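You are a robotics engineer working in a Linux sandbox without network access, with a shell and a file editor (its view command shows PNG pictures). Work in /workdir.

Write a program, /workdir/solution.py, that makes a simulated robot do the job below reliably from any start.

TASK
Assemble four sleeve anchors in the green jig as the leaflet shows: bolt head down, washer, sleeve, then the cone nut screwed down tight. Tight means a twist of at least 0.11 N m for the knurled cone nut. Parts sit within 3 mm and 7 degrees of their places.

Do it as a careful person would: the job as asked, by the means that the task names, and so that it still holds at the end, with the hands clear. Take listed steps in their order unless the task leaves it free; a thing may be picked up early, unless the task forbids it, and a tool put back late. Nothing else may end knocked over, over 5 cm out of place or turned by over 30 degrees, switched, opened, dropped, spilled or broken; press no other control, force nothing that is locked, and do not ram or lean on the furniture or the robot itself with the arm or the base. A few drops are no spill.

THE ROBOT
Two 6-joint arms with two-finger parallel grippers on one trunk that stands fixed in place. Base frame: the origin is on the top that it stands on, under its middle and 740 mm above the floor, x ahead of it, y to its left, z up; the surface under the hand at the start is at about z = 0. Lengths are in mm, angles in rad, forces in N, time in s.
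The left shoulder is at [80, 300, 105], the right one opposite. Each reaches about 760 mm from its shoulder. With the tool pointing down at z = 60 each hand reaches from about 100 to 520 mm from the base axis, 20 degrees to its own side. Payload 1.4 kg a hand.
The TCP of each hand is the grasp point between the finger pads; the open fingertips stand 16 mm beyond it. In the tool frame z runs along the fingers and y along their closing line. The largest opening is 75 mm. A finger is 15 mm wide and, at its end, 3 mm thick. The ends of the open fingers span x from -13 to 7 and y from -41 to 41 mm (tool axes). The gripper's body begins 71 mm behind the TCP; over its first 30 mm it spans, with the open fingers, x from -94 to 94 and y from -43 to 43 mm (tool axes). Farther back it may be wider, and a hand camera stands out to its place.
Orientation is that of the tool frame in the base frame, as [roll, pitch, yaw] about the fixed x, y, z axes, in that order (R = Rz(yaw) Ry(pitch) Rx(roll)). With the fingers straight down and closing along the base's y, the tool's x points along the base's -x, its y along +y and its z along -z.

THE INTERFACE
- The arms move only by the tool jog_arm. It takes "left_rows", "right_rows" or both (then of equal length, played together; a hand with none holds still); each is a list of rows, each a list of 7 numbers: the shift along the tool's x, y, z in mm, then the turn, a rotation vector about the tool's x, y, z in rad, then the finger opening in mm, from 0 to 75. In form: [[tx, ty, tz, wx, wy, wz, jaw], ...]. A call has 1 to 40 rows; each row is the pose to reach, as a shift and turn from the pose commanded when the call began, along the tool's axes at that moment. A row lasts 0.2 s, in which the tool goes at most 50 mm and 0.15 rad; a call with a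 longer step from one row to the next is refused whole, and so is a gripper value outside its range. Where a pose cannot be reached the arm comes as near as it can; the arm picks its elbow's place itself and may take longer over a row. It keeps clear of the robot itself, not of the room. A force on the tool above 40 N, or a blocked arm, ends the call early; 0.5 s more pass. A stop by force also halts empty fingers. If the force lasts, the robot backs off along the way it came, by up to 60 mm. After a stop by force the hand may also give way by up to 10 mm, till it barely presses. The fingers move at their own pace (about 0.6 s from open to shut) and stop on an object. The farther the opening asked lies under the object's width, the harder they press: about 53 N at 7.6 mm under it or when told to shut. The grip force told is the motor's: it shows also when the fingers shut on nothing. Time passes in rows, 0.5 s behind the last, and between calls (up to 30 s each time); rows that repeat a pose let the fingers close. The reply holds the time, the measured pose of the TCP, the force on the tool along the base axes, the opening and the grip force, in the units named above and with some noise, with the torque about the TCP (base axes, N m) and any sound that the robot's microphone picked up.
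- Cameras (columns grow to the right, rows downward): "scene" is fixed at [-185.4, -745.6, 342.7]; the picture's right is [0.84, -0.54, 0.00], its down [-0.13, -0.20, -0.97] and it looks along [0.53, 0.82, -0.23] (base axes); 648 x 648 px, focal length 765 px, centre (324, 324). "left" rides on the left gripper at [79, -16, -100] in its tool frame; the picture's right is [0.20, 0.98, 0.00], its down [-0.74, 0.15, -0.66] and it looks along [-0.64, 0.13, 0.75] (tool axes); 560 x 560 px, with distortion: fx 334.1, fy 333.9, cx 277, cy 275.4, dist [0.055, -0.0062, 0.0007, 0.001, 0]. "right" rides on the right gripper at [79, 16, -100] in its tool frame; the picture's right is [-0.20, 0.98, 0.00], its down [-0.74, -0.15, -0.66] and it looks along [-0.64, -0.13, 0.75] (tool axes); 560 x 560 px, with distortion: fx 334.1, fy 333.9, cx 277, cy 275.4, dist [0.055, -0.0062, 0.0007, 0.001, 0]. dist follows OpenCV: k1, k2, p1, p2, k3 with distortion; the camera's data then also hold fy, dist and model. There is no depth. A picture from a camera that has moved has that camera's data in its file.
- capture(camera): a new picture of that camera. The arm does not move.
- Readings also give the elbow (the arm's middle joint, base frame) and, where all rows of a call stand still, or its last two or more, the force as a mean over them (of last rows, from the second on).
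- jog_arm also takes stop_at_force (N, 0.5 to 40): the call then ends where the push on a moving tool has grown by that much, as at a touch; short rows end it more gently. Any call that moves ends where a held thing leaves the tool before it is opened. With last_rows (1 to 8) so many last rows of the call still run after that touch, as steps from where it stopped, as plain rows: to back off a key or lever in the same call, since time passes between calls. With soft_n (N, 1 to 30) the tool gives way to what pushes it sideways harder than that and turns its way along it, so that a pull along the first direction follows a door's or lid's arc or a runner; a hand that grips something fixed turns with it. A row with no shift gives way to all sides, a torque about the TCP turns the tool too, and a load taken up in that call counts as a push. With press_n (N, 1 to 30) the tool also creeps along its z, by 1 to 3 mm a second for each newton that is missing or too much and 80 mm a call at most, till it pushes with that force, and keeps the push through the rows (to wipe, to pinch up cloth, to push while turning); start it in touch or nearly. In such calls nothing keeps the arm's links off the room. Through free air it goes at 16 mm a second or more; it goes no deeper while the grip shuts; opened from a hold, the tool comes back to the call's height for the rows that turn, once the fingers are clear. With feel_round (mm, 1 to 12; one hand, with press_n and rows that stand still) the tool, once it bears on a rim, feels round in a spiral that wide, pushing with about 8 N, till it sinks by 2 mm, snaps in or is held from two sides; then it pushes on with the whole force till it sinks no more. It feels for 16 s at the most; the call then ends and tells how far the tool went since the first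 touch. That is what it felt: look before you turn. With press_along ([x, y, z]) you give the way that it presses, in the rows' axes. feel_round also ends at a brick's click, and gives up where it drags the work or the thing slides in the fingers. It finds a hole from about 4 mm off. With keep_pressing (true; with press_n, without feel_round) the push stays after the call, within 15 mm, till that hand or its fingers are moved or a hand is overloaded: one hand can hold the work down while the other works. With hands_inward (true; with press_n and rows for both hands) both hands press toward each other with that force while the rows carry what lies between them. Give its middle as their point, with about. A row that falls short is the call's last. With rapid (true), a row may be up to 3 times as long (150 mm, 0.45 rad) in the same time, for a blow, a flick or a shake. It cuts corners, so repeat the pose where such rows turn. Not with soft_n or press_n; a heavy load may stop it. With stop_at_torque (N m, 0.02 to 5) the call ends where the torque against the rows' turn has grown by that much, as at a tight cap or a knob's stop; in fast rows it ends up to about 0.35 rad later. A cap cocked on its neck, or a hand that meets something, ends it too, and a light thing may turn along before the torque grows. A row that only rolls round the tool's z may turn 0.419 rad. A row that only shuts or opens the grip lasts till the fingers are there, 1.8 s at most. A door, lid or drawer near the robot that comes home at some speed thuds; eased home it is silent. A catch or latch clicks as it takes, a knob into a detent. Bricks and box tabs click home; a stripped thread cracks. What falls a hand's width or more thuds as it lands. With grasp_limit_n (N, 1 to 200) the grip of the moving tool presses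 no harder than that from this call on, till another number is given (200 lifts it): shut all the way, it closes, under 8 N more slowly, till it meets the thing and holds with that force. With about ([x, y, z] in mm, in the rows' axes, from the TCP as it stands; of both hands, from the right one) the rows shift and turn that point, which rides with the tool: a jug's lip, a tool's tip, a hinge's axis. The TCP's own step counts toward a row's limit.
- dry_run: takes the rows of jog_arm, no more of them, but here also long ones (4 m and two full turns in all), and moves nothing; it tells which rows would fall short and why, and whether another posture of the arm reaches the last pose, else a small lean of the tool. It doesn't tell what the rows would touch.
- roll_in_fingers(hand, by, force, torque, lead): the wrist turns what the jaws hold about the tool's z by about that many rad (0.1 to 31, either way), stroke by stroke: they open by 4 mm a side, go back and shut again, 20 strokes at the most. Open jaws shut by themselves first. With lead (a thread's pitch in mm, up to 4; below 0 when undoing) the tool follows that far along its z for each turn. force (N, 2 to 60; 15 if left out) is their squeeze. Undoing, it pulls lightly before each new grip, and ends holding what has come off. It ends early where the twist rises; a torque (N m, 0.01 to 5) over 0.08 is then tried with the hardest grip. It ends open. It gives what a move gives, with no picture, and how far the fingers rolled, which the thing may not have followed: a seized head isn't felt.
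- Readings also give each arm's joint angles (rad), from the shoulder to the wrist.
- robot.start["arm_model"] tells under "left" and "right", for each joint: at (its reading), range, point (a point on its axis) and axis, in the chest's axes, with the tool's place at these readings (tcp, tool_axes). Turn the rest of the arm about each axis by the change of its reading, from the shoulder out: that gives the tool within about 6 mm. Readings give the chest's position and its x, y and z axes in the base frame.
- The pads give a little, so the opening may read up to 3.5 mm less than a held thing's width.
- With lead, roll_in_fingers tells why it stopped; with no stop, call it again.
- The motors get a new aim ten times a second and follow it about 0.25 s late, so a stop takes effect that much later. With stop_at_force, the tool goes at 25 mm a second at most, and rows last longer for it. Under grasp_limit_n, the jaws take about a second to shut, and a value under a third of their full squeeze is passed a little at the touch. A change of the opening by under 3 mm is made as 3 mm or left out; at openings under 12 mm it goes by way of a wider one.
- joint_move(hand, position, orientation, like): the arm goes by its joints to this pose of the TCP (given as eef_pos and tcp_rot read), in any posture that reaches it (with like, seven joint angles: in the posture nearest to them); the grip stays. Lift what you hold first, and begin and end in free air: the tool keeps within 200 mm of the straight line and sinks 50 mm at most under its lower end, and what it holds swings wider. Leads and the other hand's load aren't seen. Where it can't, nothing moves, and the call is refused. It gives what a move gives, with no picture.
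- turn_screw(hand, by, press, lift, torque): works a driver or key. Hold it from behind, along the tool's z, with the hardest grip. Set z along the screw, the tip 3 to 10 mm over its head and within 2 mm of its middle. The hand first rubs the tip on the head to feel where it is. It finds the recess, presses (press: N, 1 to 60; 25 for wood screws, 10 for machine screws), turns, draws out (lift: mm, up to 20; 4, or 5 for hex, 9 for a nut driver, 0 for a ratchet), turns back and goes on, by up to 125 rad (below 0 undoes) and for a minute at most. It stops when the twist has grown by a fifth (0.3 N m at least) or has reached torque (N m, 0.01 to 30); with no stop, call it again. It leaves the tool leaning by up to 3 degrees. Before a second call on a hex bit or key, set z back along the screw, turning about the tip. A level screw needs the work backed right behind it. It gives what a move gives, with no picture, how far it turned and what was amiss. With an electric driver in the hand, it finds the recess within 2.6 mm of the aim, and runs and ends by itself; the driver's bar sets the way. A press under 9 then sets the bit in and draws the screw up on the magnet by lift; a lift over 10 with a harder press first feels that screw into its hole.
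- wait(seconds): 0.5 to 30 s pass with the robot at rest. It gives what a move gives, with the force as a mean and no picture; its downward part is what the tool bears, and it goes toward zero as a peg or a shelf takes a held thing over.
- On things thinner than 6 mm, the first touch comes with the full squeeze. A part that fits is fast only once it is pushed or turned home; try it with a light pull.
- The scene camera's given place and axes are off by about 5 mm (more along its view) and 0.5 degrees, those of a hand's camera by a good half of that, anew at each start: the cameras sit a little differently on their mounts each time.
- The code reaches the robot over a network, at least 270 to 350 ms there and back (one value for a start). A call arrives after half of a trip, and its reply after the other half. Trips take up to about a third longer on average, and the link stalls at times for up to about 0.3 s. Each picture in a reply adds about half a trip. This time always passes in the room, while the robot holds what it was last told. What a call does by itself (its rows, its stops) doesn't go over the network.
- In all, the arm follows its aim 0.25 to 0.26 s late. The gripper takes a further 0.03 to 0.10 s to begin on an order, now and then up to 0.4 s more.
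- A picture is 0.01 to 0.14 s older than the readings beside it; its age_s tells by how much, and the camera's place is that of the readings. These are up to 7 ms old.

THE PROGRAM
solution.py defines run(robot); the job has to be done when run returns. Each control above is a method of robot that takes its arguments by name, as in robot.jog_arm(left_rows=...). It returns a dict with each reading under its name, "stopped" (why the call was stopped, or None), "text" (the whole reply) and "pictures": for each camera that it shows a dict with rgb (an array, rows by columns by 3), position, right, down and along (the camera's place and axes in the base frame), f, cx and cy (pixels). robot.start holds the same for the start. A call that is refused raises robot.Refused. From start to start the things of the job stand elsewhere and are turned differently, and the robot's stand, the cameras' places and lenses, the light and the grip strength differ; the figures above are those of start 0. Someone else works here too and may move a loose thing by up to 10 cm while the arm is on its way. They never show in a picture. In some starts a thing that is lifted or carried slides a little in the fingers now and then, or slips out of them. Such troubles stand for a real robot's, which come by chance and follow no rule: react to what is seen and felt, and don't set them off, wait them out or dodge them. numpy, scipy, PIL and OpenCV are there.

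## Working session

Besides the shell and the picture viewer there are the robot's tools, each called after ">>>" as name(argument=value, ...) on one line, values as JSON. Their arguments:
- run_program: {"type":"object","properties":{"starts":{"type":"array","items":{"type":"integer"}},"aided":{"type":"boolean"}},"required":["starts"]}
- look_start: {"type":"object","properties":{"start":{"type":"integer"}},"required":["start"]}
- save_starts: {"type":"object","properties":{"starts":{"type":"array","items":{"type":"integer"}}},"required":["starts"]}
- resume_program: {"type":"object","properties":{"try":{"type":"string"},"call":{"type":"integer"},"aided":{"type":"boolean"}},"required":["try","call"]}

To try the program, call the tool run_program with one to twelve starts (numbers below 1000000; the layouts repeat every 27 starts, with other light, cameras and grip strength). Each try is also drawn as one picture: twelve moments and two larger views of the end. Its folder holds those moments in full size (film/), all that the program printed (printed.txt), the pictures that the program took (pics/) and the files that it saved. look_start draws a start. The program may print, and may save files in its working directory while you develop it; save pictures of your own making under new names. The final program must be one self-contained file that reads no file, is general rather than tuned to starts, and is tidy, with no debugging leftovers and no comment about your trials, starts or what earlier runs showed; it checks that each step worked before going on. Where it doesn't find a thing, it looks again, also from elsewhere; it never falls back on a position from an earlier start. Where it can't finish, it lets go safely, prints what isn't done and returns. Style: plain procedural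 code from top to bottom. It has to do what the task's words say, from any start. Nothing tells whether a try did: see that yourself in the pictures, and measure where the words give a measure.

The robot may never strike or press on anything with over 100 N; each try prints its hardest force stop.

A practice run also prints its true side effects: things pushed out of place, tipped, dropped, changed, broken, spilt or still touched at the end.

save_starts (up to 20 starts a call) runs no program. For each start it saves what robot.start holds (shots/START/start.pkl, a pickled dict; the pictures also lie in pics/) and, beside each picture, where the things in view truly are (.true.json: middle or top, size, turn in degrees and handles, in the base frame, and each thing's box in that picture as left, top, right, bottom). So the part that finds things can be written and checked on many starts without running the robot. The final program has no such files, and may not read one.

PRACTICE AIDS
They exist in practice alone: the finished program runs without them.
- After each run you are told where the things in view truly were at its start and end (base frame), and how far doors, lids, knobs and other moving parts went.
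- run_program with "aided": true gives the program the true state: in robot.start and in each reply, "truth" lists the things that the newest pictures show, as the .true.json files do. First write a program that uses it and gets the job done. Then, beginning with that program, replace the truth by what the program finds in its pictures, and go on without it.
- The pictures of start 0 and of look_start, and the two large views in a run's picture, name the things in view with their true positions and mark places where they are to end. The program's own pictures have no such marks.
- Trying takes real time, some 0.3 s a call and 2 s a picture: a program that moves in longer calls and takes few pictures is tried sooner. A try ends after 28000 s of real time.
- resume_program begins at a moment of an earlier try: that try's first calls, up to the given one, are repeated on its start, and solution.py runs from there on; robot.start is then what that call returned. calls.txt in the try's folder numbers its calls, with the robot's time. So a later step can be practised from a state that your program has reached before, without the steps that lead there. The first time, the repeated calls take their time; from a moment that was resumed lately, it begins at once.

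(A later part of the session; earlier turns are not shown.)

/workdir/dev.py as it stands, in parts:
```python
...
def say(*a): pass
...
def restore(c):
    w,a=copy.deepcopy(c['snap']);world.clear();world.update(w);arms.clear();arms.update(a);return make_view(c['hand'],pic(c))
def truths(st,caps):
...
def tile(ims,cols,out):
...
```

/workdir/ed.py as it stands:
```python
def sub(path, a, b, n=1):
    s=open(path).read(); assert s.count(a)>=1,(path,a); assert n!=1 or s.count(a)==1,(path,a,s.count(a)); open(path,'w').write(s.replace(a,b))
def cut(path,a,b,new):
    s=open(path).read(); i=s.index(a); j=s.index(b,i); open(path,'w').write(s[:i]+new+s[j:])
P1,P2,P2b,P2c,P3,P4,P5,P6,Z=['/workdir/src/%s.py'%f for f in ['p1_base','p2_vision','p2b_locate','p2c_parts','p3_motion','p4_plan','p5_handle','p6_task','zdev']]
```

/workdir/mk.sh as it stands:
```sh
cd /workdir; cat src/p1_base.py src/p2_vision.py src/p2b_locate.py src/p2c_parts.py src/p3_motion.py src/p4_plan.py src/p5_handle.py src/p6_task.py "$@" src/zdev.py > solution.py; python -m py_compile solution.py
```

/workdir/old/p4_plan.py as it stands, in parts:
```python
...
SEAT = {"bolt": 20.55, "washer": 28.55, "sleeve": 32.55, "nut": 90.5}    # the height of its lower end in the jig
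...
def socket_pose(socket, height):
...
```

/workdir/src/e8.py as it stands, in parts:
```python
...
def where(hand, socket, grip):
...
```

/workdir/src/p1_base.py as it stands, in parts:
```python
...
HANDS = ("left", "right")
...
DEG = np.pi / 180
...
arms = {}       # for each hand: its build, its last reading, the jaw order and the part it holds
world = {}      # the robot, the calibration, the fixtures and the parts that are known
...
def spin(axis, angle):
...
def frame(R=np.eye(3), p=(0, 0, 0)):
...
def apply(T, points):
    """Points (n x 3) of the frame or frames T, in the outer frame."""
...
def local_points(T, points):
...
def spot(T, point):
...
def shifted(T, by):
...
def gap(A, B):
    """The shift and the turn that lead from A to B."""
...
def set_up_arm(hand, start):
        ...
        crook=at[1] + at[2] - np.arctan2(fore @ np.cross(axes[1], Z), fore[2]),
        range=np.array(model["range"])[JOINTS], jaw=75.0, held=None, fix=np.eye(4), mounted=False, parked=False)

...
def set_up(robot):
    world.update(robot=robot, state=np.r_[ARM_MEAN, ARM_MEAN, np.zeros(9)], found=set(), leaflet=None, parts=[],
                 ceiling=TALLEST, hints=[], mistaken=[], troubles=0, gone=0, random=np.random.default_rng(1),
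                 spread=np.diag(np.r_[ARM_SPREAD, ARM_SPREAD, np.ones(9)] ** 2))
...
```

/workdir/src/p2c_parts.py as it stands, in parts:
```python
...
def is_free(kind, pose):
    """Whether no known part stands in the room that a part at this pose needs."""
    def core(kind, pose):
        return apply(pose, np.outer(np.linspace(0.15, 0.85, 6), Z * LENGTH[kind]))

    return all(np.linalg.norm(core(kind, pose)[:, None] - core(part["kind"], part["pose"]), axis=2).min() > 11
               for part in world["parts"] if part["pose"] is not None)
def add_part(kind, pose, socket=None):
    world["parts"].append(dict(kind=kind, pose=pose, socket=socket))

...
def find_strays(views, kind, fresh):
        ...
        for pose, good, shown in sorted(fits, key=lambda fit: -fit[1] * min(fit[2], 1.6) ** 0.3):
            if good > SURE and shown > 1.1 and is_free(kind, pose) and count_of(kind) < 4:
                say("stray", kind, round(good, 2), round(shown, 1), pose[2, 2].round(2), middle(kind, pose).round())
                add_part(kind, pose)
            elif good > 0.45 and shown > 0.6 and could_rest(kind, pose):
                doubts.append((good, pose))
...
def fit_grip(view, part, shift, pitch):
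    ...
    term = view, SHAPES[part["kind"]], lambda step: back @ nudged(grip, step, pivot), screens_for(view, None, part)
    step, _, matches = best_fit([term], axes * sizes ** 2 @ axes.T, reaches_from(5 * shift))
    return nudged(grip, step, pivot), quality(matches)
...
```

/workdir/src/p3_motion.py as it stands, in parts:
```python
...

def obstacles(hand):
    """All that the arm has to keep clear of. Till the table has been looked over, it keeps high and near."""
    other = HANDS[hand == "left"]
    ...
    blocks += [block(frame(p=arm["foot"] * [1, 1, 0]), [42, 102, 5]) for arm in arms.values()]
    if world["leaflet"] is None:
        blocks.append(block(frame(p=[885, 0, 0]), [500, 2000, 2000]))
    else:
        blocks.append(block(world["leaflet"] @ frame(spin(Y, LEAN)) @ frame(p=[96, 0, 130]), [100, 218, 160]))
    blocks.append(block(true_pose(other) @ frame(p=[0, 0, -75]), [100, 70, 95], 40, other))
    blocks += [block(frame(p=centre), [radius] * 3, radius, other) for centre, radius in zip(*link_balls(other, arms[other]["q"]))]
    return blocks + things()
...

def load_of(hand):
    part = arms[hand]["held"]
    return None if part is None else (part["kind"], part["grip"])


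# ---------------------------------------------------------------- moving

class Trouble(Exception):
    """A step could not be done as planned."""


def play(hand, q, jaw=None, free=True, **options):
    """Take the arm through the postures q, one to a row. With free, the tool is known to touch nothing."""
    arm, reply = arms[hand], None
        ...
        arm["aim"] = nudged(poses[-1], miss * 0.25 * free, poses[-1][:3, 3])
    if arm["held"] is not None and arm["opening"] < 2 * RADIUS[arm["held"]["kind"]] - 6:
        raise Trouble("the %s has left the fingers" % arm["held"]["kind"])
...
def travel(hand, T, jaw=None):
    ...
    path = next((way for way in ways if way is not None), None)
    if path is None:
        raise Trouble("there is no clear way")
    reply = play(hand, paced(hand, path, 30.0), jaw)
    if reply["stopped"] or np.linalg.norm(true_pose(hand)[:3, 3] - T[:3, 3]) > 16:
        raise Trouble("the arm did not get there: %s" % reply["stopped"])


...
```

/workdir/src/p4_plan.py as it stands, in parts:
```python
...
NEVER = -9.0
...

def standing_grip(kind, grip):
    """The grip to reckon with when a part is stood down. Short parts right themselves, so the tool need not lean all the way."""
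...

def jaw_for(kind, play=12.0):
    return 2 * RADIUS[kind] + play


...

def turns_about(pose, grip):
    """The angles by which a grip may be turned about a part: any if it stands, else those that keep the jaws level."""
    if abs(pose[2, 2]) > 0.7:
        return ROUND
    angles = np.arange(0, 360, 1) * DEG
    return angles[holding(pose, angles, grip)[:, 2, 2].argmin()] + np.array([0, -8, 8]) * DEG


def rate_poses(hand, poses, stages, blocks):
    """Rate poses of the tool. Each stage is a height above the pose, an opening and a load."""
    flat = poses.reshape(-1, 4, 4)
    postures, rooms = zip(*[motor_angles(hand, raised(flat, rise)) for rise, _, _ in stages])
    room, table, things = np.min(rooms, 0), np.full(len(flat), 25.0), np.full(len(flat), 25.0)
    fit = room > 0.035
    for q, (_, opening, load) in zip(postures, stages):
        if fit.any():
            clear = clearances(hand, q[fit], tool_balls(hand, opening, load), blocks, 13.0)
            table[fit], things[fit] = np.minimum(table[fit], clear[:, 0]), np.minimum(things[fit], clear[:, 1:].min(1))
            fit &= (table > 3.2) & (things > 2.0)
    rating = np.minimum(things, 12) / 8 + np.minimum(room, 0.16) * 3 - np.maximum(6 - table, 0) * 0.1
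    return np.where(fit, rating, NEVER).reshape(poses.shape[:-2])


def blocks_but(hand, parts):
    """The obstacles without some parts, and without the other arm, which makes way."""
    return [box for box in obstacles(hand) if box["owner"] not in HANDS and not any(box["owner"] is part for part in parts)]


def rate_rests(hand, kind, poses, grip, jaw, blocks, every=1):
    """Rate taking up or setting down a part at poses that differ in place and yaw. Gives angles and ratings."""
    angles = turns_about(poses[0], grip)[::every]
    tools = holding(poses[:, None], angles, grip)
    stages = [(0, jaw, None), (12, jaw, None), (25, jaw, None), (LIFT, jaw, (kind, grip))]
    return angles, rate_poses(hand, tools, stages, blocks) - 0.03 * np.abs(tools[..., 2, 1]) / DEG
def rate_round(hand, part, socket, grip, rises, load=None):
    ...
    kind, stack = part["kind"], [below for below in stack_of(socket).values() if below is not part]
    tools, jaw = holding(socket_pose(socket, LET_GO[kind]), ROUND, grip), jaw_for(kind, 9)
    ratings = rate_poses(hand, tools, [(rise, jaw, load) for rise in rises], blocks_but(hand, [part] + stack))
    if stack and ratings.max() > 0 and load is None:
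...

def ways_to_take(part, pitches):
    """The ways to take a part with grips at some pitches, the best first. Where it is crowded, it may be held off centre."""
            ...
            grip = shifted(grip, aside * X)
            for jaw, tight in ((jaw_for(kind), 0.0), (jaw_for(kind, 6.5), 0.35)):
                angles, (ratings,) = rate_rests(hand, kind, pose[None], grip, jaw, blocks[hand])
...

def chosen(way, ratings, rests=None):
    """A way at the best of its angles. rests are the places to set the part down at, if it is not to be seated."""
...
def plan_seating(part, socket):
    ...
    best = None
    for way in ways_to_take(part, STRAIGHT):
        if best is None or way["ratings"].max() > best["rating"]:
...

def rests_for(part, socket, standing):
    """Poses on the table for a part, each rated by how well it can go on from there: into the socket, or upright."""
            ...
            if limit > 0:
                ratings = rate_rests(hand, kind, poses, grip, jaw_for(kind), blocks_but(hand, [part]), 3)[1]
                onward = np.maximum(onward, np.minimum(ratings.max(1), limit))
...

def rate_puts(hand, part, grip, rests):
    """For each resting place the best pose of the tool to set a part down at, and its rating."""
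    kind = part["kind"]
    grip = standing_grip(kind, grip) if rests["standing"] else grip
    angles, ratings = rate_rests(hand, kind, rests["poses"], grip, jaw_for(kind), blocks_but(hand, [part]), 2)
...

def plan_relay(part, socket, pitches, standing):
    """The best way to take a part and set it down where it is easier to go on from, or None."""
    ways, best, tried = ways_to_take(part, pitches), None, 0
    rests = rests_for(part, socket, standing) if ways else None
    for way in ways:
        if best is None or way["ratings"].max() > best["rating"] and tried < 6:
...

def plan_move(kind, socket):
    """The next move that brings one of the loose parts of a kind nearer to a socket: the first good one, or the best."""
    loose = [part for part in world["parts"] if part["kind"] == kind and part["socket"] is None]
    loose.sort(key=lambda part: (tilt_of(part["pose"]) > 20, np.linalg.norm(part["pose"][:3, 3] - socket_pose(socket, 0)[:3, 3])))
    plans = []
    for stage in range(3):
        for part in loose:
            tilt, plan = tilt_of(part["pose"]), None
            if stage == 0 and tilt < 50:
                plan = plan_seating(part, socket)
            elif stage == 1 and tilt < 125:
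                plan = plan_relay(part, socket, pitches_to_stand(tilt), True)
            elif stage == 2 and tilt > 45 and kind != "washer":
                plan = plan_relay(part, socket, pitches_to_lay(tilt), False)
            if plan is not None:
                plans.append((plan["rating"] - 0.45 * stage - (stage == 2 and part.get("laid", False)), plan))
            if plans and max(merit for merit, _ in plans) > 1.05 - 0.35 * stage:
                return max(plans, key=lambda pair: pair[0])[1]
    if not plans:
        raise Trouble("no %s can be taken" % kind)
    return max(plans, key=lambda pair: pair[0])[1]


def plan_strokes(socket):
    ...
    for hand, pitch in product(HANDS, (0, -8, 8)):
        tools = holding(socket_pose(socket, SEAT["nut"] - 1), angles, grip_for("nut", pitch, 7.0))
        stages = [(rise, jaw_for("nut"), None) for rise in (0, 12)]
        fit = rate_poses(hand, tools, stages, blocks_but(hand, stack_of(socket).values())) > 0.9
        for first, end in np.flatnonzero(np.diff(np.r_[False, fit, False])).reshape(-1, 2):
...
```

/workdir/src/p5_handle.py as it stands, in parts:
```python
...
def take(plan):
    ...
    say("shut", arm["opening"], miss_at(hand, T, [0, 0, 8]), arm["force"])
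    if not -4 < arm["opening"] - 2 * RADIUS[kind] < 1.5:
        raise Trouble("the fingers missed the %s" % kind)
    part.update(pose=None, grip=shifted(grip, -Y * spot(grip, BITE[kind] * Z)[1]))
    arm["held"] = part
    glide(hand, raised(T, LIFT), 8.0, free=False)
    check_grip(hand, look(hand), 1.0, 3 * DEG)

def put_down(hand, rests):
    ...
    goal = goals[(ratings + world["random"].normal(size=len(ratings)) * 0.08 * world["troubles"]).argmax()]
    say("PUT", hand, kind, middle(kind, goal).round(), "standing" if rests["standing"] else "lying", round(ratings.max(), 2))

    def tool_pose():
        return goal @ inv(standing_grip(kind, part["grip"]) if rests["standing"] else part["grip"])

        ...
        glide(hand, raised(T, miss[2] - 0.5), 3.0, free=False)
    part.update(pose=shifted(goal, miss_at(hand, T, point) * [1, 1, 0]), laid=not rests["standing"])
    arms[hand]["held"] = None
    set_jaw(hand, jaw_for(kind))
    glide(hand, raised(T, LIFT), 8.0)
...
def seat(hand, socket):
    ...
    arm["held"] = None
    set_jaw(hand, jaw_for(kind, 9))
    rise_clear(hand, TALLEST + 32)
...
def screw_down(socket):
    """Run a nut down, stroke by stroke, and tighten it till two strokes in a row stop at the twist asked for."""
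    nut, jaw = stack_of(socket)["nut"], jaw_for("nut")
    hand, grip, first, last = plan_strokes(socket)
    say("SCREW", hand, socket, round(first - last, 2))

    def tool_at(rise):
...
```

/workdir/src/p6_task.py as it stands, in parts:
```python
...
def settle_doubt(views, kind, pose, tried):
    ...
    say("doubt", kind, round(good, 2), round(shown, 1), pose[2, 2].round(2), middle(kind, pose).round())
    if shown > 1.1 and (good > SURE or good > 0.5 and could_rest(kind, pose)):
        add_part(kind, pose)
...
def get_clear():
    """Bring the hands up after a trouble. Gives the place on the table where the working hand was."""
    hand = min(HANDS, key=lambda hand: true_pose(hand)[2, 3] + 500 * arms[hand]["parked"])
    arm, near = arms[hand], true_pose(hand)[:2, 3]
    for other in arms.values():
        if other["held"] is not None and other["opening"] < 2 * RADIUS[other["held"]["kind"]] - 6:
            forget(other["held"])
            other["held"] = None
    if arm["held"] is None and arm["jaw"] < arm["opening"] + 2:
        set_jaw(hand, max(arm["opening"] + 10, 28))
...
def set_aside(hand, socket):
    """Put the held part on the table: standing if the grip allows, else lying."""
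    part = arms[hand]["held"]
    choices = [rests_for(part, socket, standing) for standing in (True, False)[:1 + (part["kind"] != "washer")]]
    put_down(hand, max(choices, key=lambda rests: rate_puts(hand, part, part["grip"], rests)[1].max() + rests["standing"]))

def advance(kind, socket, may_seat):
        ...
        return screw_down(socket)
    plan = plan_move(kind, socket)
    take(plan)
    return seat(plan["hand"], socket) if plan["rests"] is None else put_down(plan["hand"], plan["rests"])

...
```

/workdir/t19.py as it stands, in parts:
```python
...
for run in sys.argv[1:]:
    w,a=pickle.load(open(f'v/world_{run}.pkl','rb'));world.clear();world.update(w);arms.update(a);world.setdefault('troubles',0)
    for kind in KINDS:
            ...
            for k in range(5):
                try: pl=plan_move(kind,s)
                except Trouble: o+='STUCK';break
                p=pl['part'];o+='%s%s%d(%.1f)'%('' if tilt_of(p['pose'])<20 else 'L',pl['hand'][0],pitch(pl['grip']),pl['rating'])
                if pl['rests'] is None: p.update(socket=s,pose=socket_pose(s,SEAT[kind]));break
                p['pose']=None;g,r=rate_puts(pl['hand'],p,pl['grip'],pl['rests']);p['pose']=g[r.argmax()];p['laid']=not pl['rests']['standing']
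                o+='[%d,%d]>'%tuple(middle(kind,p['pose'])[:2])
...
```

```bash
cd /workdir; export OMP_NUM_THREADS=1; mkdir -p old/src_017; cp src/p*.py old/src_017/; cat > /tmp/e.py <<'E'
from ed import *
# --- widths
sub(P3,'''def load_of(hand):
    part = arms[hand]["held"]
    return None if part is None else (part["kind"], part["grip"])
''','''def load_of(hand):
    part = arms[hand]["held"]
    return None if part is None else (part["kind"], part["grip"])


def width_in(kind, grip):
    """How wide a part is between the fingers, which hold it across or else by its ends."""
    return LENGTH[kind] if abs(grip[1, 2]) > 0.7 else 2 * RADIUS[kind]


def has_slipped(hand):
    return arms[hand]["held"] is not None and arms[hand]["opening"] < width_in(*load_of(hand)) - 6
''')
sub(P3,'''    if arm["held"] is not None and arm["opening"] < 2 * RADIUS[arm["held"]["kind"]] - 6:''','''    if has_slipped(hand):''')
sub(P6,'''    for other in arms.values():
        if other["held"] is not None and other["opening"] < 2 * RADIUS[other["held"]["kind"]] - 6:
            forget(other["held"])
            other["held"] = None
''','''    for other in filter(has_slipped, HANDS):
        forget(arms[other]["held"])
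        arms[other]["held"] = None
''')
sub(P4,'''def jaw_for(kind, play=12.0):
    return 2 * RADIUS[kind] + play
''','''def jaw_for(kind, grip, play=12.0):
    return width_in(kind, grip) + play
''')
sub(P4,'jaw_for(kind, 9)','jaw_for(kind, grip, 9)')
sub(P4,'((jaw_for(kind), 0.0), (jaw_for(kind, 6.5), 0.35))','((jaw_for(kind, grip), 0.0), (jaw_for(kind, grip, 6.5), 0.35))')
sub(P4,'grip, jaw_for(kind), blocks','grip, jaw_for(kind, grip), blocks',2)
sub(P5,'set_jaw(hand, jaw_for(kind))','set_jaw(hand, jaw_for(kind, part["grip"]))')
sub(P5,'set_jaw(hand, jaw_for(kind, 9))','set_jaw(hand, jaw_for(kind, part["grip"], 9))')
sub(P5,'''    nut, jaw = stack_of(socket)["nut"], jaw_for("nut")
    hand, grip, first, last = plan_strokes(socket)
''','''    hand, grip, first, last = plan_strokes(socket)
    nut, jaw = stack_of(socket)["nut"], jaw_for("nut", grip)
''')
sub(P4,'''        tools = holding(socket_pose(socket, SEAT["nut"] - 1), angles, grip_for("nut", pitch, 7.0))
        stages = [(rise, jaw_for("nut"), None) for rise in (0, 12)]
''','''        grip = grip_for("nut", pitch, 7.0)
        tools = holding(socket_pose(socket, SEAT["nut"] - 1), angles, grip)
        stages = [(rise * Z, jaw_for("nut", grip), None) for rise in (0, 12)]
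''')
sub(P5,'''    if not -4 < arm["opening"] - 2 * RADIUS[kind] < 1.5:
        raise Trouble("the fingers missed the %s" % kind)
    part.update(pose=None, grip=shifted(grip, -Y * spot(grip, BITE[kind] * Z)[1]))
    arm["held"] = part
    glide(hand, raised(T, LIFT), 8.0, free=False)
''','''    if not -4 < arm["opening"] - width_in(kind, grip) < 1.5:
        raise Trouble("the fingers missed the %s" % kind)
    bite = local_points(plan["grip"], 10 * Z)[2]
    part.update(pose=None, grip=shifted(grip, -Y * spot(grip, bite * Z)[1]))
    arm["held"] = part
    if plan["slide"].any():
        glide(hand, shifted(T, plan["slide"] + 2 * Z), 6.0, free=False)
    glide(hand, shifted(T, plan["slide"] + LIFT * Z), 8.0, free=False)
''')
sub(P2c,'best_fit([term], axes * sizes ** 2 @ axes.T,','best_fit([term], axes * sizes ** 2 @ axes.T + 1e-6 * np.eye(6),')
# --- leaflet block
sub(P3,'''    if world["leaflet"] is None:
        blocks.append(block(frame(p=[885, 0, 0]), [500, 2000, 2000]))
    else:
        blocks.append(block(world["leaflet"] @ frame(spin(Y, LEAN)) @ frame(p=[96, 0, 130]), [100, 218, 160]))
    blocks.append(block(true_pose(other) @ frame(p=[0, 0, -75]), [100, 70, 95], 40, other))
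''','''    blocks += [leaflet_block(), block(true_pose(other) @ frame(p=[0, 0, -75]), [100, 70, 95], 40, other)]
''')
sub(P3,'''def obstacles(hand):
    """All that the arm has to keep clear of. Till the table has been looked over, it keeps high and near."""''','''def leaflet_block():
    """The leaflet's stand; till it has been found, all that lies far ahead."""
    if world["leaflet"] is None:
        return block(frame(p=[885, 0, 0]), [500, 2000, 2000])
    return block(world["leaflet"] @ frame(spin(Y, LEAN)) @ frame(p=[96, 0, 130]), [100, 218, 160])


def obstacles(hand):
    """All that the arm has to keep clear of. Till the table has been looked over, it keeps high."""''')
# --- shunned poses
sub(P3,'''    if path is None:
        raise Trouble("there is no clear way")
    reply = play(hand, paced(hand, path, 30.0), jaw)
    if reply["stopped"] or np.linalg.norm(true_pose(hand)[:3, 3] - T[:3, 3]) > 16:
        raise Trouble("the arm did not get there: %s" % reply["stopped"])
''','''    stopped = "there is no clear way" if path is None else play(hand, paced(hand, path, 30.0), jaw)["stopped"]
    if stopped or np.linalg.norm(true_pose(hand)[:3, 3] - T[:3, 3]) > 16:
        arm["shunned"].append(T)
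        raise Trouble("the arm did not get there: %s" % (stopped or "it fell short"))
''')
sub(P1,'mounted=False, parked=False)','mounted=False, parked=False,\n        shunned=[])')
cut(P4,'def turns_about(pose, grip):','def blocks_but(','''def turns_about(pose, grip):
    """The angles by which a grip may be turned about a part: any if it stands, else those that keep the jaws level."""
    if abs(pose[2, 2]) > 0.7:
        return ROUND
    angles, leans = np.arange(0, 360, 1) * DEG, [0, -15, 15, 30, -30, -45, 45] if abs(grip[1, 2]) > 0.7 else [0, -8, 8]
    return angles[holding(pose, angles, grip)[:, 2, 2].argmin()] + np.array(leans) * DEG


def rate_poses(hand, poses, stages, blocks):
    """Rate poses of the tool. Each stage is a shift from the pose, an opening and a load.

    The more often a step has gone wrong, the less clearance is asked. Poses that the arm didn't get to are shunned.
    """
    flat, daring = poses.reshape(-1, 4, 4), min(world["troubles"], 4) * 0.6
    postures, rooms = zip(*[motor_angles(hand, shifted(flat, shift)) for shift, _, _ in stages])
    room, table, things = np.min(rooms, 0), np.full(len(flat), 25.0), np.full(len(flat), 25.0)
    fit = room > 0.035
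    for q, (_, opening, load) in zip(postures, stages):
        if fit.any():
            clear = clearances(hand, q[fit], tool_balls(hand, opening, load), blocks, 13.0)
            table[fit], things[fit] = np.minimum(table[fit], clear[:, 0]), np.minimum(things[fit], clear[:, 1:].min(1))
            fit &= (table > 3.2 - daring / 2) & (things > 2.0 - daring)
    rating = np.minimum(things, 12) / 8 + np.minimum(room, 0.16) * 3 - np.maximum(6 - table, 0) * 0.1
    for T in arms[hand]["shunned"]:
        apart = gap(T, flat)
        rating -= 0.5 * ((np.hypot(*apart.T[:2]) < 70) & (np.linalg.norm(apart[:, 3:], axis=1) < 0.45))
    return np.where(fit, rating, NEVER).reshape(poses.shape[:-2])


''')
sub(P4,'''def rate_rests(hand, kind, poses, grip, jaw, blocks, every=1):''','''def rate_rests(hand, kind, poses, grip, jaw, blocks, every=1, slide=0.0):''')
sub(P4,'''    stages = [(0, jaw, None), (12, jaw, None), (25, jaw, None), (LIFT, jaw, (kind, grip))]''','''    stages = [(rise * Z, jaw, None) for rise in (0, 12, 25)] + [(slide + LIFT * Z, jaw, (kind, grip))]''')
sub(P4,'[(rise, jaw, load) for rise in rises]','[(rise * Z, jaw, load) for rise in rises]')
cut(P4,'def ways_to_take(part, pitches):','def chosen(','''def way_out(kind, pose):
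    """How far to draw a part along its length before it is lifted: not at all, unless it lies under the leaflet."""
    slides, balls = np.outer([0, 15, -15, 30, -30, 45, -45], pose[:3, 2] * [1, 1, 0]), PART_BALLS[kind]
    clear = (block_distance(leaflet_block(), apply(pose, balls[:, :3]) + slides[:, None]) - balls[:, 3]).min(1)
    return slides[np.argmax(clear > 0) * (clear[0] < -8)]


def ways_to_take(part, grips):
    """The ways to take a part with one of some grips, the best first. Where it is crowded, it may be held off centre."""
    kind, pose, ways = part["kind"], part["pose"], []
    sunk = middle(kind, laid_flat(kind, pose))[2] - middle(kind, pose)[2]
    pose = raised(pose, sunk * (0 < sunk < 4))
    poses = [pose, turned_over(kind, pose)] if kind == "sleeve" and tilt_of(pose) > 70 else [pose]
    blocks, slide = {hand: blocks_but(hand, [part]) for hand in HANDS}, way_out(kind, pose)
    for aside in (0.0, 3.0, -3.0):
        for hand, pose, (grip, malus) in product(HANDS, poses, grips):
            grip = shifted(grip, aside * X)
            for jaw, tight in ((jaw_for(kind, grip), 0.0), (jaw_for(kind, grip, 6.5), 0.35)):
                angles, (ratings,) = rate_rests(hand, kind, pose[None], grip, jaw, blocks[hand], 1, slide)
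                if ratings.max() > -1:
                    ratings += world["random"].normal(size=len(angles)) * 0.08 * world["troubles"] - malus - tight - abs(aside) / 15
                    ways.append(dict(part=part, pose=pose, hand=hand, grip=grip, jaw=jaw, slide=slide, angles=angles, ratings=ratings))
                if ratings.max() > 1.2 - malus:
                    break
        if any(way["ratings"].max() > 0.9 for way in ways):
            break
    return sorted(ways, key=lambda way: -way["ratings"].max())


''')
sub(P4,'ways_to_take(part, STRAIGHT)','ways_to_take(part, grips_for(part["kind"], 0, STRAIGHT))')
sub(P4,'''def standing_grip(kind, grip):''','''def spare_grips(kind, tilt):
    """Grips for a part that the usual ones can't take: at any pitch, anywhere along it, or by its ends."""
    pitches = {sign * (tilt + more) % 360 for more in (0, -20, 20, -40, 40) for sign in (1, -1)}
    bites = np.linspace(6, LENGTH[kind] - 6, 5) if tilt == 90 and LENGTH[kind] > 30 else [LENGTH[kind] * (0.8 - tilt / 400)]
    grips = [grip_for(kind, pitch, depth, BITE[kind] - bite) for pitch in sorted(pitches) for bite in bites for depth in (11.5, 14.5)]
    if tilt == 90 and kind in ("sleeve", "nut"):
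        grips += [frame(spin(X, sign * np.pi / 2), [0, sign * LENGTH[kind] / 2, depth]) for sign in (1, -1) for depth in (10.0, 12.5)]
    return [(grip, 0.1 * (local_points(grip, 10 * Z)[0] ** 2) ** 0.5) for grip in grips]


def standing_grip(kind, grip):''')
cut(P4,'def rests_for(part, socket, standing):','def rate_puts(','''def rests_for(part, socket, tilt):
    """Poses on the table for a part at a tilt of 0, 90 or 180, each rated by how well it can go on from there."""
    kind, yaws = part["kind"], np.arange(0, 360, 30 if tilt == 90 else 360) * DEG
    spots, malus = free_spots(part, socket)
    rest = {0: np.eye(4), 90: lying_pose(kind), 180: turned_over(kind, np.eye(4))}[tilt]
    poses = flat_pose(*np.repeat(spots, len(yaws), 0).T, np.tile(yaws, len(spots))) @ rest
    if tilt == 0:
        grips = [grip_for(kind, pitch, 15.2 if kind == "washer" else 7.0, 22.0 * (kind == "sleeve")) for pitch in (0, 8, 16)]
    else:
        pitches = pitches_to_stand(tilt) if tilt == 90 else pitches_to_lay(tilt)
        grips = [grip_for(kind, pitch, 12.0, 30.0 * (kind == "bolt")) for pitch in pitches[:2]]
    onward = np.full(len(poses), -2.0)
    for hand, grip in product(HANDS, grips):
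        limit = rate_seats(hand, part, socket, grip).max() if tilt == 0 else 2.0
        if limit > 0:
            ratings = rate_rests(hand, kind, poses, grip, jaw_for(kind, grip), blocks_but(hand, [part]), 3)[1]
            onward = np.maximum(onward, np.minimum(ratings.max(1), limit))
    return dict(poses=poses, ratings=onward - np.repeat(malus, len(yaws)), standing=tilt == 0)


''')
sub(P4,'''def plan_relay(part, socket, pitches, standing):
    """The best way to take a part and set it down where it is easier to go on from, or None."""
    ways, best, tried = ways_to_take(part, pitches), None, 0
    rests = rests_for(part, socket, standing) if ways else None
''','''def plan_relay(part, socket, grips, tilt):
    """The best way to take a part and set it down at a tilt where it is easier to go on from, or None."""
    ways, best, tried = ways_to_take(part, grips), None, 0
    rests = rests_for(part, socket, tilt) if ways else None
''')
sub(P4,'for stage in range(3):','for stage in range(4):')
sub(P4,'''plan_relay(part, socket, pitches_to_stand(tilt), True)''','''plan_relay(part, socket, grips_for(kind, tilt, pitches_to_stand(tilt)), 0)''')
sub(P4,'''plan_relay(part, socket, pitches_to_lay(tilt), False)
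''','''plan_relay(part, socket, grips_for(kind, tilt, pitches_to_lay(tilt)), 90)
            elif stage == 3:
                tilt = 90 * round(tilt / 90)
                plan = plan_relay(part, socket, spare_grips(kind, tilt), tilt * (kind != "washer"))
''')
sub(P4,'(stage == 2 and part.get("laid", False))','(stage > 1 and part.get("laid", False))')
sub(P6,'''    choices = [rests_for(part, socket, standing) for standing in (True, False)[:1 + (part["kind"] != "washer")]]''','''    choices = [rests_for(part, socket, tilt) for tilt in {"washer": [0], "nut": [0, 90, 180]}.get(part["kind"], [0, 90])]''')
sub(P6,'standing if the grip allows, else lying.','upright if the grip allows.')
# --- strays
sub(P2c,'''            if good > SURE and shown > 1.1 and is_free(kind, pose) and count_of(kind) < 4:''','''            flat = np.abs(gap(pose, laid_flat(kind, pose))[:3]).max() < 3.5
            if good > SURE and shown > 1.5 and flat and is_free(kind, pose) and count_of(kind) < 4:''')
sub(P2c,'elif good > 0.45 and shown > 0.6 and could_rest(kind, pose):','elif shown > 0.6 and (good > SURE or good > 0.45 and could_rest(kind, pose)):')
E
python /tmp/e.py; sed -i 's/    return \[(grip, 0.1 \* (local_points(grip, 10 \* Z)\[0\] \*\* 2) \*\* 0.5) for grip in grips\]/    return [(grip, 0.0) for grip in grips]/' src/p4_plan.py; grep -h "stray" runs/017*/say.txt | awk '{print $4,$5,$6,$7}' | sort -k3,3n | head -30 | tr '\n' ';'
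```

```text
sleeve 0.81 1.1 0.79;washer 0.92 1.4 1.0;nut 0.84 1.6 1.0;sleeve 0.74 1.6 1.0;nut 0.67 1.7 -0.09;sleeve 0.69 1.7 0.03;sleeve 0.74 1.7 1.0;sleeve 0.84 1.7 0.0;sleeve 0.7 1.8 0.0;sleeve 0.8 1.9 1.0;nut 0.76 2.0 -0.0;sleeve 0.82 2.0 1.0;nut 0.8 2.1 0.0;nut 0.73 2.2 -0.0;nut 0.78 2.4 0.0;nut 0.85 2.9 1.0;nut 0.73 3.0 1.0;nut 0.74 3.0 1.0;nut 0.75 3.0 0.0;nut 0.88 3.0 1.0;sleeve 0.77 3.0 1.0;sleeve 0.82 3.0 1.0;sleeve 0.83 3.0 1.0;nut 0.77 3.1 0.0;sleeve 0.67 3.1 0.0;sleeve 0.71 3.1 1.0;nut 0.8 3.2 1.0;sleeve 0.66 3.4 1.0;sleeve 0.74 3.4 1.0;sleeve 0.82 3.4 1.0;
```

```bash
cd /workdir; export OMP_NUM_THREADS=1; cat > /tmp/e.py <<'E'
from ed import *
sub(P4,'standing=tilt == 0)','tilt=tilt)')
sub(P4,'''    grip = standing_grip(kind, grip) if rests["standing"] else grip''','''    grip = standing_grip(kind, grip) if rests["tilt"] == 0 else grip''')
sub(P4,'''                plans.append((plan["rating"] - 0.45 * stage - (stage > 1 and part.get("laid", False)), plan))''','''                repeats = part["rested"].count(plan["rests"]["tilt"]) if stage else 0
                plans.append((plan["rating"] - 0.45 * stage - 0.8 * repeats, plan))''')
sub(P5,'"standing" if rests["standing"] else "lying"','rests["tilt"]')
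sub(P5,'if rests["standing"] else part["grip"])','if rests["tilt"] == 0 else part["grip"])')
sub(P5,'laid=not rests["standing"])','rested=part["rested"] + [rests["tilt"]])')
sub(P6,'+ rests["standing"]))','+ (rests["tilt"] == 0)))')
sub(P2c,'dict(kind=kind, pose=pose, socket=socket)','dict(kind=kind, pose=pose, socket=socket, rested=[])')
s=open('dev.py').read()
s=s.replace("arms.clear();arms.update(a);return make_view","arms.clear();arms.update(a);upgrade();return make_view")
s+='''
def upgrade():
    world.setdefault('troubles',0);world.setdefault('mistaken',[])
    for p in world['parts']: p.setdefault('rested',[])
    for a in arms.values(): a.setdefault('shunned',[])
'''
open('dev.py','w').write(s)
sub('t19.py',"world.setdefault('troubles',0)","upgrade()")
sub('t19.py',"p['laid']=not pl['rests']['standing']","p['rested']+=[pl['rests']['tilt']]")
E
python /tmp/e.py; cat > t45.py <<'E'
exec(open('dev.py').read())
def pitch(g): return 'END' if abs(g[1,2])>.7 else round(np.degrees(np.arctan2(-g[0,2],-g[2,2])))
for run,k,kind in (('017_start3',328,'sleeve'),('017_start11',179,'washer'),('017_start2',455,'nut')):
    st,L,caps,W=load(run)
    c=[c for c in caps if c['call']>=k][0];v=restore(c)
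    for tr in (0,2,4):
        world['troubles']=tr;t=time.time()
        try: pl=plan_move(kind,3);print(run,tr,pl['hand'],pitch(pl['grip']),round(pl['rating'],2),pl['slide'],pl['jaw'],middle(kind,pl['pose']),pl['rests'] and pl['rests']['tilt'],'%.1fs'%(time.time()-t))
        except Trouble as e: print(run,tr,e,'%.1fs'%(time.time()-t))
E
python t45.py
```

```text
017_start3 0 no sleeve can be taken 5.1s
017_start3 2 no sleeve can be taken 5.4s
017_start3 4 no sleeve can be taken 5.7s
017_start11 0 no washer can be taken 2.8s
017_start11 2 no washer can be taken 2.9s
017_start11 4 no washer can be taken 3.0s
017_start2 0 no nut can be taken 7.0s
017_start2 2 no nut can be taken 5.8s
017_start2 4 no nut can be taken 5.6s
```

```bash
cd /workdir; export OMP_NUM_THREADS=1; sed -i "s/v=restore(c)$/v=restore(c);world['ceiling']=0./" t45.py; python t45.py
```

```text
017_start3 0 right -56 1.44 [-24.25 -17.66   0.  ] 29.7 [ 379.8  -135.04    9.16] 0 1.2s
017_start3 2 right -56 1.59 [-24.25 -17.66   0.  ] 29.7 [ 379.8  -135.04    9.16] 0 1.2s
017_start3 4 right -56 1.68 [-24.25 -17.66   0.  ] 29.7 [ 379.8  -135.04    9.16] 0 1.2s
017_start11 0 left 0 0.44 [-0. -0.  0.] 41.8 [253.15 501.87  14.  ] None 2.6s
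017_start11 2 left 0 0.57 [-0. -0.  0.] 41.8 [253.15 501.87  14.  ] None 2.9s
017_start11 4 left 0 0.83 [-0. -0.  0.] 41.8 [253.15 501.87  14.  ] None 3.4s
017_start2 0 right -90 1.63 [-0. -0. -0.] 30.34 [ 121.9  -159.87    9.49] 90 6.2s
017_start2 2 left -90 1.9 [-0. -0. -0.] 30.34 [ 121.9  -159.87    9.49] 90 6.8s
017_start2 4 right -90 1.93 [-0. -0. -0.] 30.34 [ 121.9  -159.87    9.49] 90 7.1s
```

```bash
cd /workdir; export OMP_NUM_THREADS=1; grep -E "stray|doubt" runs/017_start2/say.txt | head -14;  for s in 3 5 7 8 9 11 15 19; do echo start $s; grep -E "doubt" runs/017_start$s/say.txt | cut -c1-70 | head -5 | tr '\n' ' '; echo; done; grep -h survey runs/017_start*/say.txt | cut -c1-30
```

```text
[32 81s] stray nut 0.76 2.0 -0.0 [ 121. -161.    9.]
[32 81s] stray nut 0.74 3.0 1.0 [ 186. -169.   22.]
[32 81s] stray nut 0.75 3.9 1.0 [ 188. -271.   22.]
[32 81s] stray nut 0.67 1.7 -0.09 [142.  50.  23.]
[36 121s] doubt sleeve 0.73 4.0 1.0 [ 185. -207.   41.]
[40 134s] doubt sleeve 0.67 3.3 0.0 [ 251. -335.    9.]
[40 134s] stray sleeve 0.68 4.0 0.0 [ 306. -160.    9.]
[42 143s] stray sleeve 0.67 4.0 1.0 [ 226. -110.   41.]
start 3
[278 588s] doubt sleeve 0.54 3.7 0.13 [ 381. -133.    9.] [288 624s] doubt sleeve 0.5 3.3 0.0 [ 380. -134.    9.] [401 892s] doubt sleeve 0.51 3.2 1.0 [110. -25.  63.] [405 903s] doubt nut 0.43 3.2 -0.0 [152. -49.   9.] [409 915s] doubt nut 0.41 3.0 -0.09 [ 34. -16.  10.] 
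start 5

start 7
[30 107s] doubt sleeve 0.71 2.8 0.0 [ 230. -288.    9.] 
start 8
[30 108s] doubt sleeve 0.54 3.7 0.0 [ 244. -180.    9.] [35 127s] doubt sleeve 0.62 4.1 1.0 [276.  28.  41.] [39 141s] doubt nut 0.75 3.0 1.0 [302.  61.  19.] 
start 9
[30 99s] doubt sleeve 0.63 4.0 0.0 [ 365. -138.    9.] 
start 11

start 15
[309 693s] doubt sleeve 0.66 3.4 0.0 [ 305. -384.    8.] 
start 19

[28 69s] survey 12 [191.15 189
[26 64s] survey 12 [ 210.14  -
[34 110s] survey 14 [ 216.69  
[42 143s] survey 14 [ 203.93  
[31 77s] survey 14 [ 172.19   
[26 64s] survey 12 [ 260.41   
[30 107s] survey 12 [ 253.57  
[39 141s] survey 12 [221.96 22
[30 99s] survey 12 [ 202.12   
```

```bash
cd /workdir; export OMP_NUM_THREADS=1; cat > /tmp/e.py <<'E'
from ed import *
sub(P2c,'''    """Whether no known part stands in the room that a part at this pose needs."""
    def core(kind, pose):
        return apply(pose, np.outer(np.linspace(0.15, 0.85, 6), Z * LENGTH[kind]))

''','''    """Whether no known part stands in the room that a loose part at this pose needs. An empty socket may look like a nut."""
    def core(kind, pose):
        return apply(pose, np.outer(np.linspace(0.15, 0.85, 6), Z * LENGTH[kind]))

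    if min(np.linalg.norm(middle(kind, pose) - socket_pose(socket, 18)[:3, 3]) for socket in range(4)) < 14:
        return False
''')
sub(P6,'(good > SURE or good > 0.5 and could_rest(kind, pose))','good > (0.5 if could_rest(kind, pose) else SURE + 0.04)')
sub(P4,'''    """The next move that brings one of the loose parts of a kind nearer to a socket: the first good one, or the best."""
    loose = [part for part in world["parts"] if part["kind"] == kind and part["socket"] is None]
    loose.sort(key=''','''    """The next move that brings one of some loose parts nearer to a socket: the first good one, the best, or None."""
    loose = sorted(loose, key=''')
sub(P4,'def plan_move(kind, socket):','def plan_move(loose, socket):')
sub(P4,'''            tilt, plan = tilt_of(part["pose"]), None''','''            kind, tilt, plan = part["kind"], tilt_of(part["pose"]), None''')
sub(P4,'''    if not plans:
        raise Trouble("no %s can be taken" % kind)
    return max(plans, key=lambda pair: pair[0])[1]
''','''    return max(plans, key=lambda pair: pair[0])[1] if plans else None
''')
sub(P6,'''    plan = plan_move(kind, socket)
    take(plan)
''','''    loose = [part for part in world["parts"] if part["kind"] == kind and part["socket"] is None]
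    plan = plan_move(loose, socket)
    if plan is None:
        world["focus"] = loose[0]["pose"][:2, 3] if loose else None
        if world["troubles"] % 3 == 2:      # what is known of them may be wrong, so they are searched for anew
            world.update(parts=[part for part in world["parts"] if not any(part is other for other in loose)], gone=0)
        raise Trouble("no %s can be taken" % kind)
    take(plan)
''')
sub(P6,'''    """Bring the hands up after a trouble. Gives the place on the table where the working hand was."""''','''    """Bring the hands up after a trouble. Gives the place to look at, as a rule where the working hand was."""''')
sub(P6,'''    arm, near = arms[hand], true_pose(hand)[:2, 3]
''','''    arm, near = arms[hand], true_pose(hand)[:2, 3] if world["focus"] is None else world["focus"]
    world["focus"] = None
''')
sub(P1,'troubles=0, gone=0,','troubles=0, gone=0, focus=None,')
sub('dev.py',"world.setdefault('mistaken',[])","world.setdefault('mistaken',[]);world.setdefault('focus',None)")
sub('t19.py','''                try: pl=plan_move(kind,s)
                except Trouble: o+='STUCK';break''','''                pl=plan_move([p for p in world['parts'] if p['kind']==kind and p['socket'] is None],s)
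                if pl is None: o+='STUCK';break''')
E
python /tmp/e.py; python tr.py 017_start11 nut 0 420 2 | grep -v ", 10[0-9])"; python calls.py 017_start11 432 433 | cut -c1-200; grep -B6 -A3 "TROUBLE" runs/017_start19/say.txt | grep -v stock| cut -c1-140; grep -A24 "TROUBLE" runs/017_start19/say.txt | grep -E "TAKE|SEAT|PUT"; ls v/world_*
```

```text
[1, 271, 271] knurled cone nut (212, 8, 22) -63 0
[1, 286, 286] knurled cone nut (339, -56, 10) -32 0
[1, 420, 420] knurled cone nut (337, -146, 9) -95 90
[272, 273, 2] knurled cone nut (213, 8, 56) -63 0
[275, 420, 146] knurled cone nut (249, 57, 9) 54 90
[290, 291, 2] knurled cone nut (168, 261, 131) -5 1
432 913s left 1 rows [-1.51 -0.13 -9.1  -0.    0.    0.   27.34] pos [185.9 217.3 128.3] q [ 0.68 -0.46  2.14  1.51  1.4  -1.77] F [-1.1  1.5 -1.1] open 27.9 left joints allow a turn about the tool's 
433 capture left
      [433 913s] sits nut [0.06 0.09 8.71] 0.2 0.79 1.06
      [433 913s] SCREW left 1 4.45
      [433 913s] TROUBLE there is no clear way
[419 991s] check nut ['board'] [] [ 0.14 -0.38 -0.07] 0.83 1.05
[421 993s] check nut ['board'] [] [ 0.26 -0.42 -0.2 ] 0.8 1.06
[422 997s] settle 0 [0.63 1.16 0.46]
[423 998s] settle 1 [0.23 0.86 0.26]
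[424 1000s] shut 17.7 [-0.47  1.04 -0.61] [-1.  -0.2  1.1]
[426 1002s] grip [2.43 0.09 8.04] [-0.07 -0.1   0.03] 0.83 open 17.7
[426 1002s] TROUBLE the socket is out of reach
[431 1014s] PUT right nut [360.  90.  10.] standing 1.89
[438 1030s] TAKE left nut [359.  92.  10.] pitch 0 rating 1.98 
[448 1054s] SEAT left nut 2 2.03
v/world_0.pkl
v/world_1.pkl
v/world_10.pkl
v/world_11.pkl
v/world_15.pkl
v/world_22.pkl
v/world_4.pkl
v/world_5.pkl
v/world_6.pkl
v/world_7.pkl
v/world_8.pkl
v/world_9.pkl
```

```bash
cd /workdir; export OMP_NUM_THREADS=1; cat > t46.py <<'E'
exec(open('dev.py').read())
import re
for run in sys.argv[1:]:
    k=int(re.search(r'\[(\d+) \d+s\] survey',open(f'runs/{run}/say.txt').read())[1])
    st,L,caps,W=load(run);c=[c for c in caps if c['call']>k][0];w,a=c['snap']
    pickle.dump((w,a),open('v/world_%s.pkl'%run.split('start')[1],'wb'))
E
python t46.py 017_start2 017_start3 017_start19; (python t19.py 0 1 2 3 4 5 6 7 > /tmp/o1.txt 2>&1 &  python t19.py 8 9 10 11 15 19 22 > /tmp/o2.txt 2>&1; wait); cat /tmp/o1.txt /tmp/o2.txt | cut -c1-210
```

```text
0 sleeve r16(1.8) r16(1.8) r16(1.8) r24(1.7) 3s
0 nut r8(1.4)Sl4.4 r16(1.3)Sl4.4 r8(0.5)Sl4.3 Lr90(1.9)[290,-60]>Ll-56(1.8)[280,-20]>l0(1.9)Sl4.2 11s
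1 sleeve l-8(1.8) r-16(1.7) r-24(1.6) r0(2.0)[290,50]>l8(1.9) 5s
1 nut l0(1.6)Sl4.3 r16(1.3)Sl4.3 Ll-56(1.8)[320,50]>l0(2.0)Sl4.4 Lr90(1.9)[290,50]>Lr-56(1.8)[130,150]>l0(2.0)Sl4.3 8s
2 sleeve r-8(1.9) r-16(1.8) Lr-56(1.8)[310,-50]>l8(1.9) Lr56(1.7)[270,10]>l8(1.9) 8s
2 nut r0(1.6)Sl4.3 r0(1.6)Sl4.3 Lr-90(1.6)[230,-10]>Lr-56(1.8)[310,-40]>l0(2.0)Sl4.3 STUCKSl4.3 12s
3 sleeve r8(1.9) r8(1.9) Lr-56(1.4)[200,100]>r8(1.9) Lr-56(1.8)[330,-200]>r16(1.8) 8s
3 nut r0(1.6)Sl3.1 r0(1.2)Sr4.3 r0(1.6)Sr4.2 Lr54(1.9)[330,-200]>r0(1.9)Sr4.2 6s
4 sleeve l8(1.9) l24(1.7) Lr-56(1.6)[380,-80]>l-8(1.7) Lr-56(1.8)[350,-30]>l8(1.9) 6s
4 nut l0(1.6)Sl4.3 l0(1.6)Sl4.3 r0(2.0)[300,50]>l0(2.0)Sl4.3 r0(1.6)[290,50]>l0(2.0)Sl4.3 9s
5 sleeve r-8(1.8) r16(1.8) r-24(1.7) r-24(1.4) 2s
5 nut r0(1.6)Sr4.3 r0(1.5)Sl4.2 Lr56(1.7)[280,-40]>l0(2.0)Sl4.2 r24(0.4)Sl4.3 18s
6 sleeve l24(1.7) l24(1.7) r24(1.7) Lr56(1.7)[340,-310]>r16(1.7) 5s
6 nut l0(1.5)Sl4.3 r0(1.6)[180,30]>l8(1.8)Sl4.3 Lr-56(1.8)[180,90]>l8(1.8)Sl4.2 Ll120(1.5)[390,-120]>Lr-56(1.8)[180,90]>l8(1.8)Sl4.2 13s
7 sleeve l16(1.8) l16(1.8) r0(2.0)[270,40]>l8(1.8) Lr56(1.7)[310,70]>l-16(1.8) 7s
7 nut l0(1.6)Sl4.4 l0(1.6)Sl4.4 r0(1.6)[280,70]>l0(1.9)Sl4.3 Ll104(1.7)[340,40]>Lr-56(1.8)[280,40]>l0(1.9)Sl4.3 8s
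8 sleeve l8(1.9) l8(1.9) Lr-56(1.8)[370,-70]>l-16(1.8) STUCK 4s
8 nut l0(1.6)Sl4.5 l0(1.6)Sl4.5 l0(1.6)Sl4.4 l0(1.6)Sl4.3 4s
9 sleeve r16(1.8) r16(1.8) r16(1.8) Ll-56(1.8)[310,-20]>l8(1.8) 5s
9 nut r0(1.6)Sl4.3 r0(1.6)Sl4.2 Lr-56(1.8)[140,-50]>l0(2.0)Sl4.2 Lr90(1.9)[290,-40]>Lr-56(1.8)[130,-50]>l0(1.9)Sl4.2 9s
10 bolt l0(2.0) l0(2.0) l0(2.0) STUCK 1s
10 washer l0(1.7) l0(1.7) STUCK STUCK 1s
10 sleeve l8(1.8) l8(1.9) l8(1.9) Lr-56(1.8)[390,0]>l-8(1.8) 4s
10 nut l0(1.6)Sl4.5 l0(1.6)Sl4.4 l8(1.7)Sl4.3 Lr56(1.7)[380,0]>l0(1.9)Sl4.2 4s
11 sleeve l16(1.6) l16(1.8) l24(1.7) Lr-56(1.8)[370,-10]>l8(1.8) 5s
11 nut l8(1.4)Sl2.2 l8(1.9)Sl4.5 Ll-56(1.6)[300,150]>l0(1.9)Sl4.4 Lr68(1.3)[370,-20]>l8(1.8)Sl4.3 5s
15 sleeve r8(1.9) r8(1.9) r8(1.9) Lr-56(1.7)[380,-260]>r8(1.9) 5s
15 nut r0(1.6)Sr4.3 r0(1.6)Sr4.2 r0(1.6)Sr4.2 Lr68(1.6)[360,-250]>r0(2.0)Sr4.2 5s
19 sleeve l16(1.8) l16(1.8) l24(1.7) Ll-56(1.8)[270,40]>l-8(1.9) 5s
19 nut l8(1.4)Sl4.5 r24(1.3)Sl4.4 r24(1.2)Sl4.4 r0(1.6)[270,40]>l0(2.0)Sl4.3 7s
22 sleeve r16(1.8) r24(1.7) r-24(1.6) Lr-56(1.8)[350,-40]>l-8(1.8) 4s
22 nut l0(1.6)Sl4.3 l16(1.2)Sl4.3 Lr90(1.9)[290,50]>Ll-56(1.8)[360,140]>l0(2.0)Sl4.3 Ll104(1.7)[310,50]>Ll-56(1.8)[350,120]>l0(2.0)Sl4.3 10s
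```

```bash
cd /workdir; export OMP_NUM_THREADS=1; echo "_DROPS = dict(bolt=0.07, washer=0.07, sleeve=0.06, nut=0.07)" > src/drops.py; bash mk.sh src/drops.py; python -m pyflakes solution.py 2>/dev/null | head
pgrep -af mon | head -3
```

```text
2383 [kdamond.0]
```

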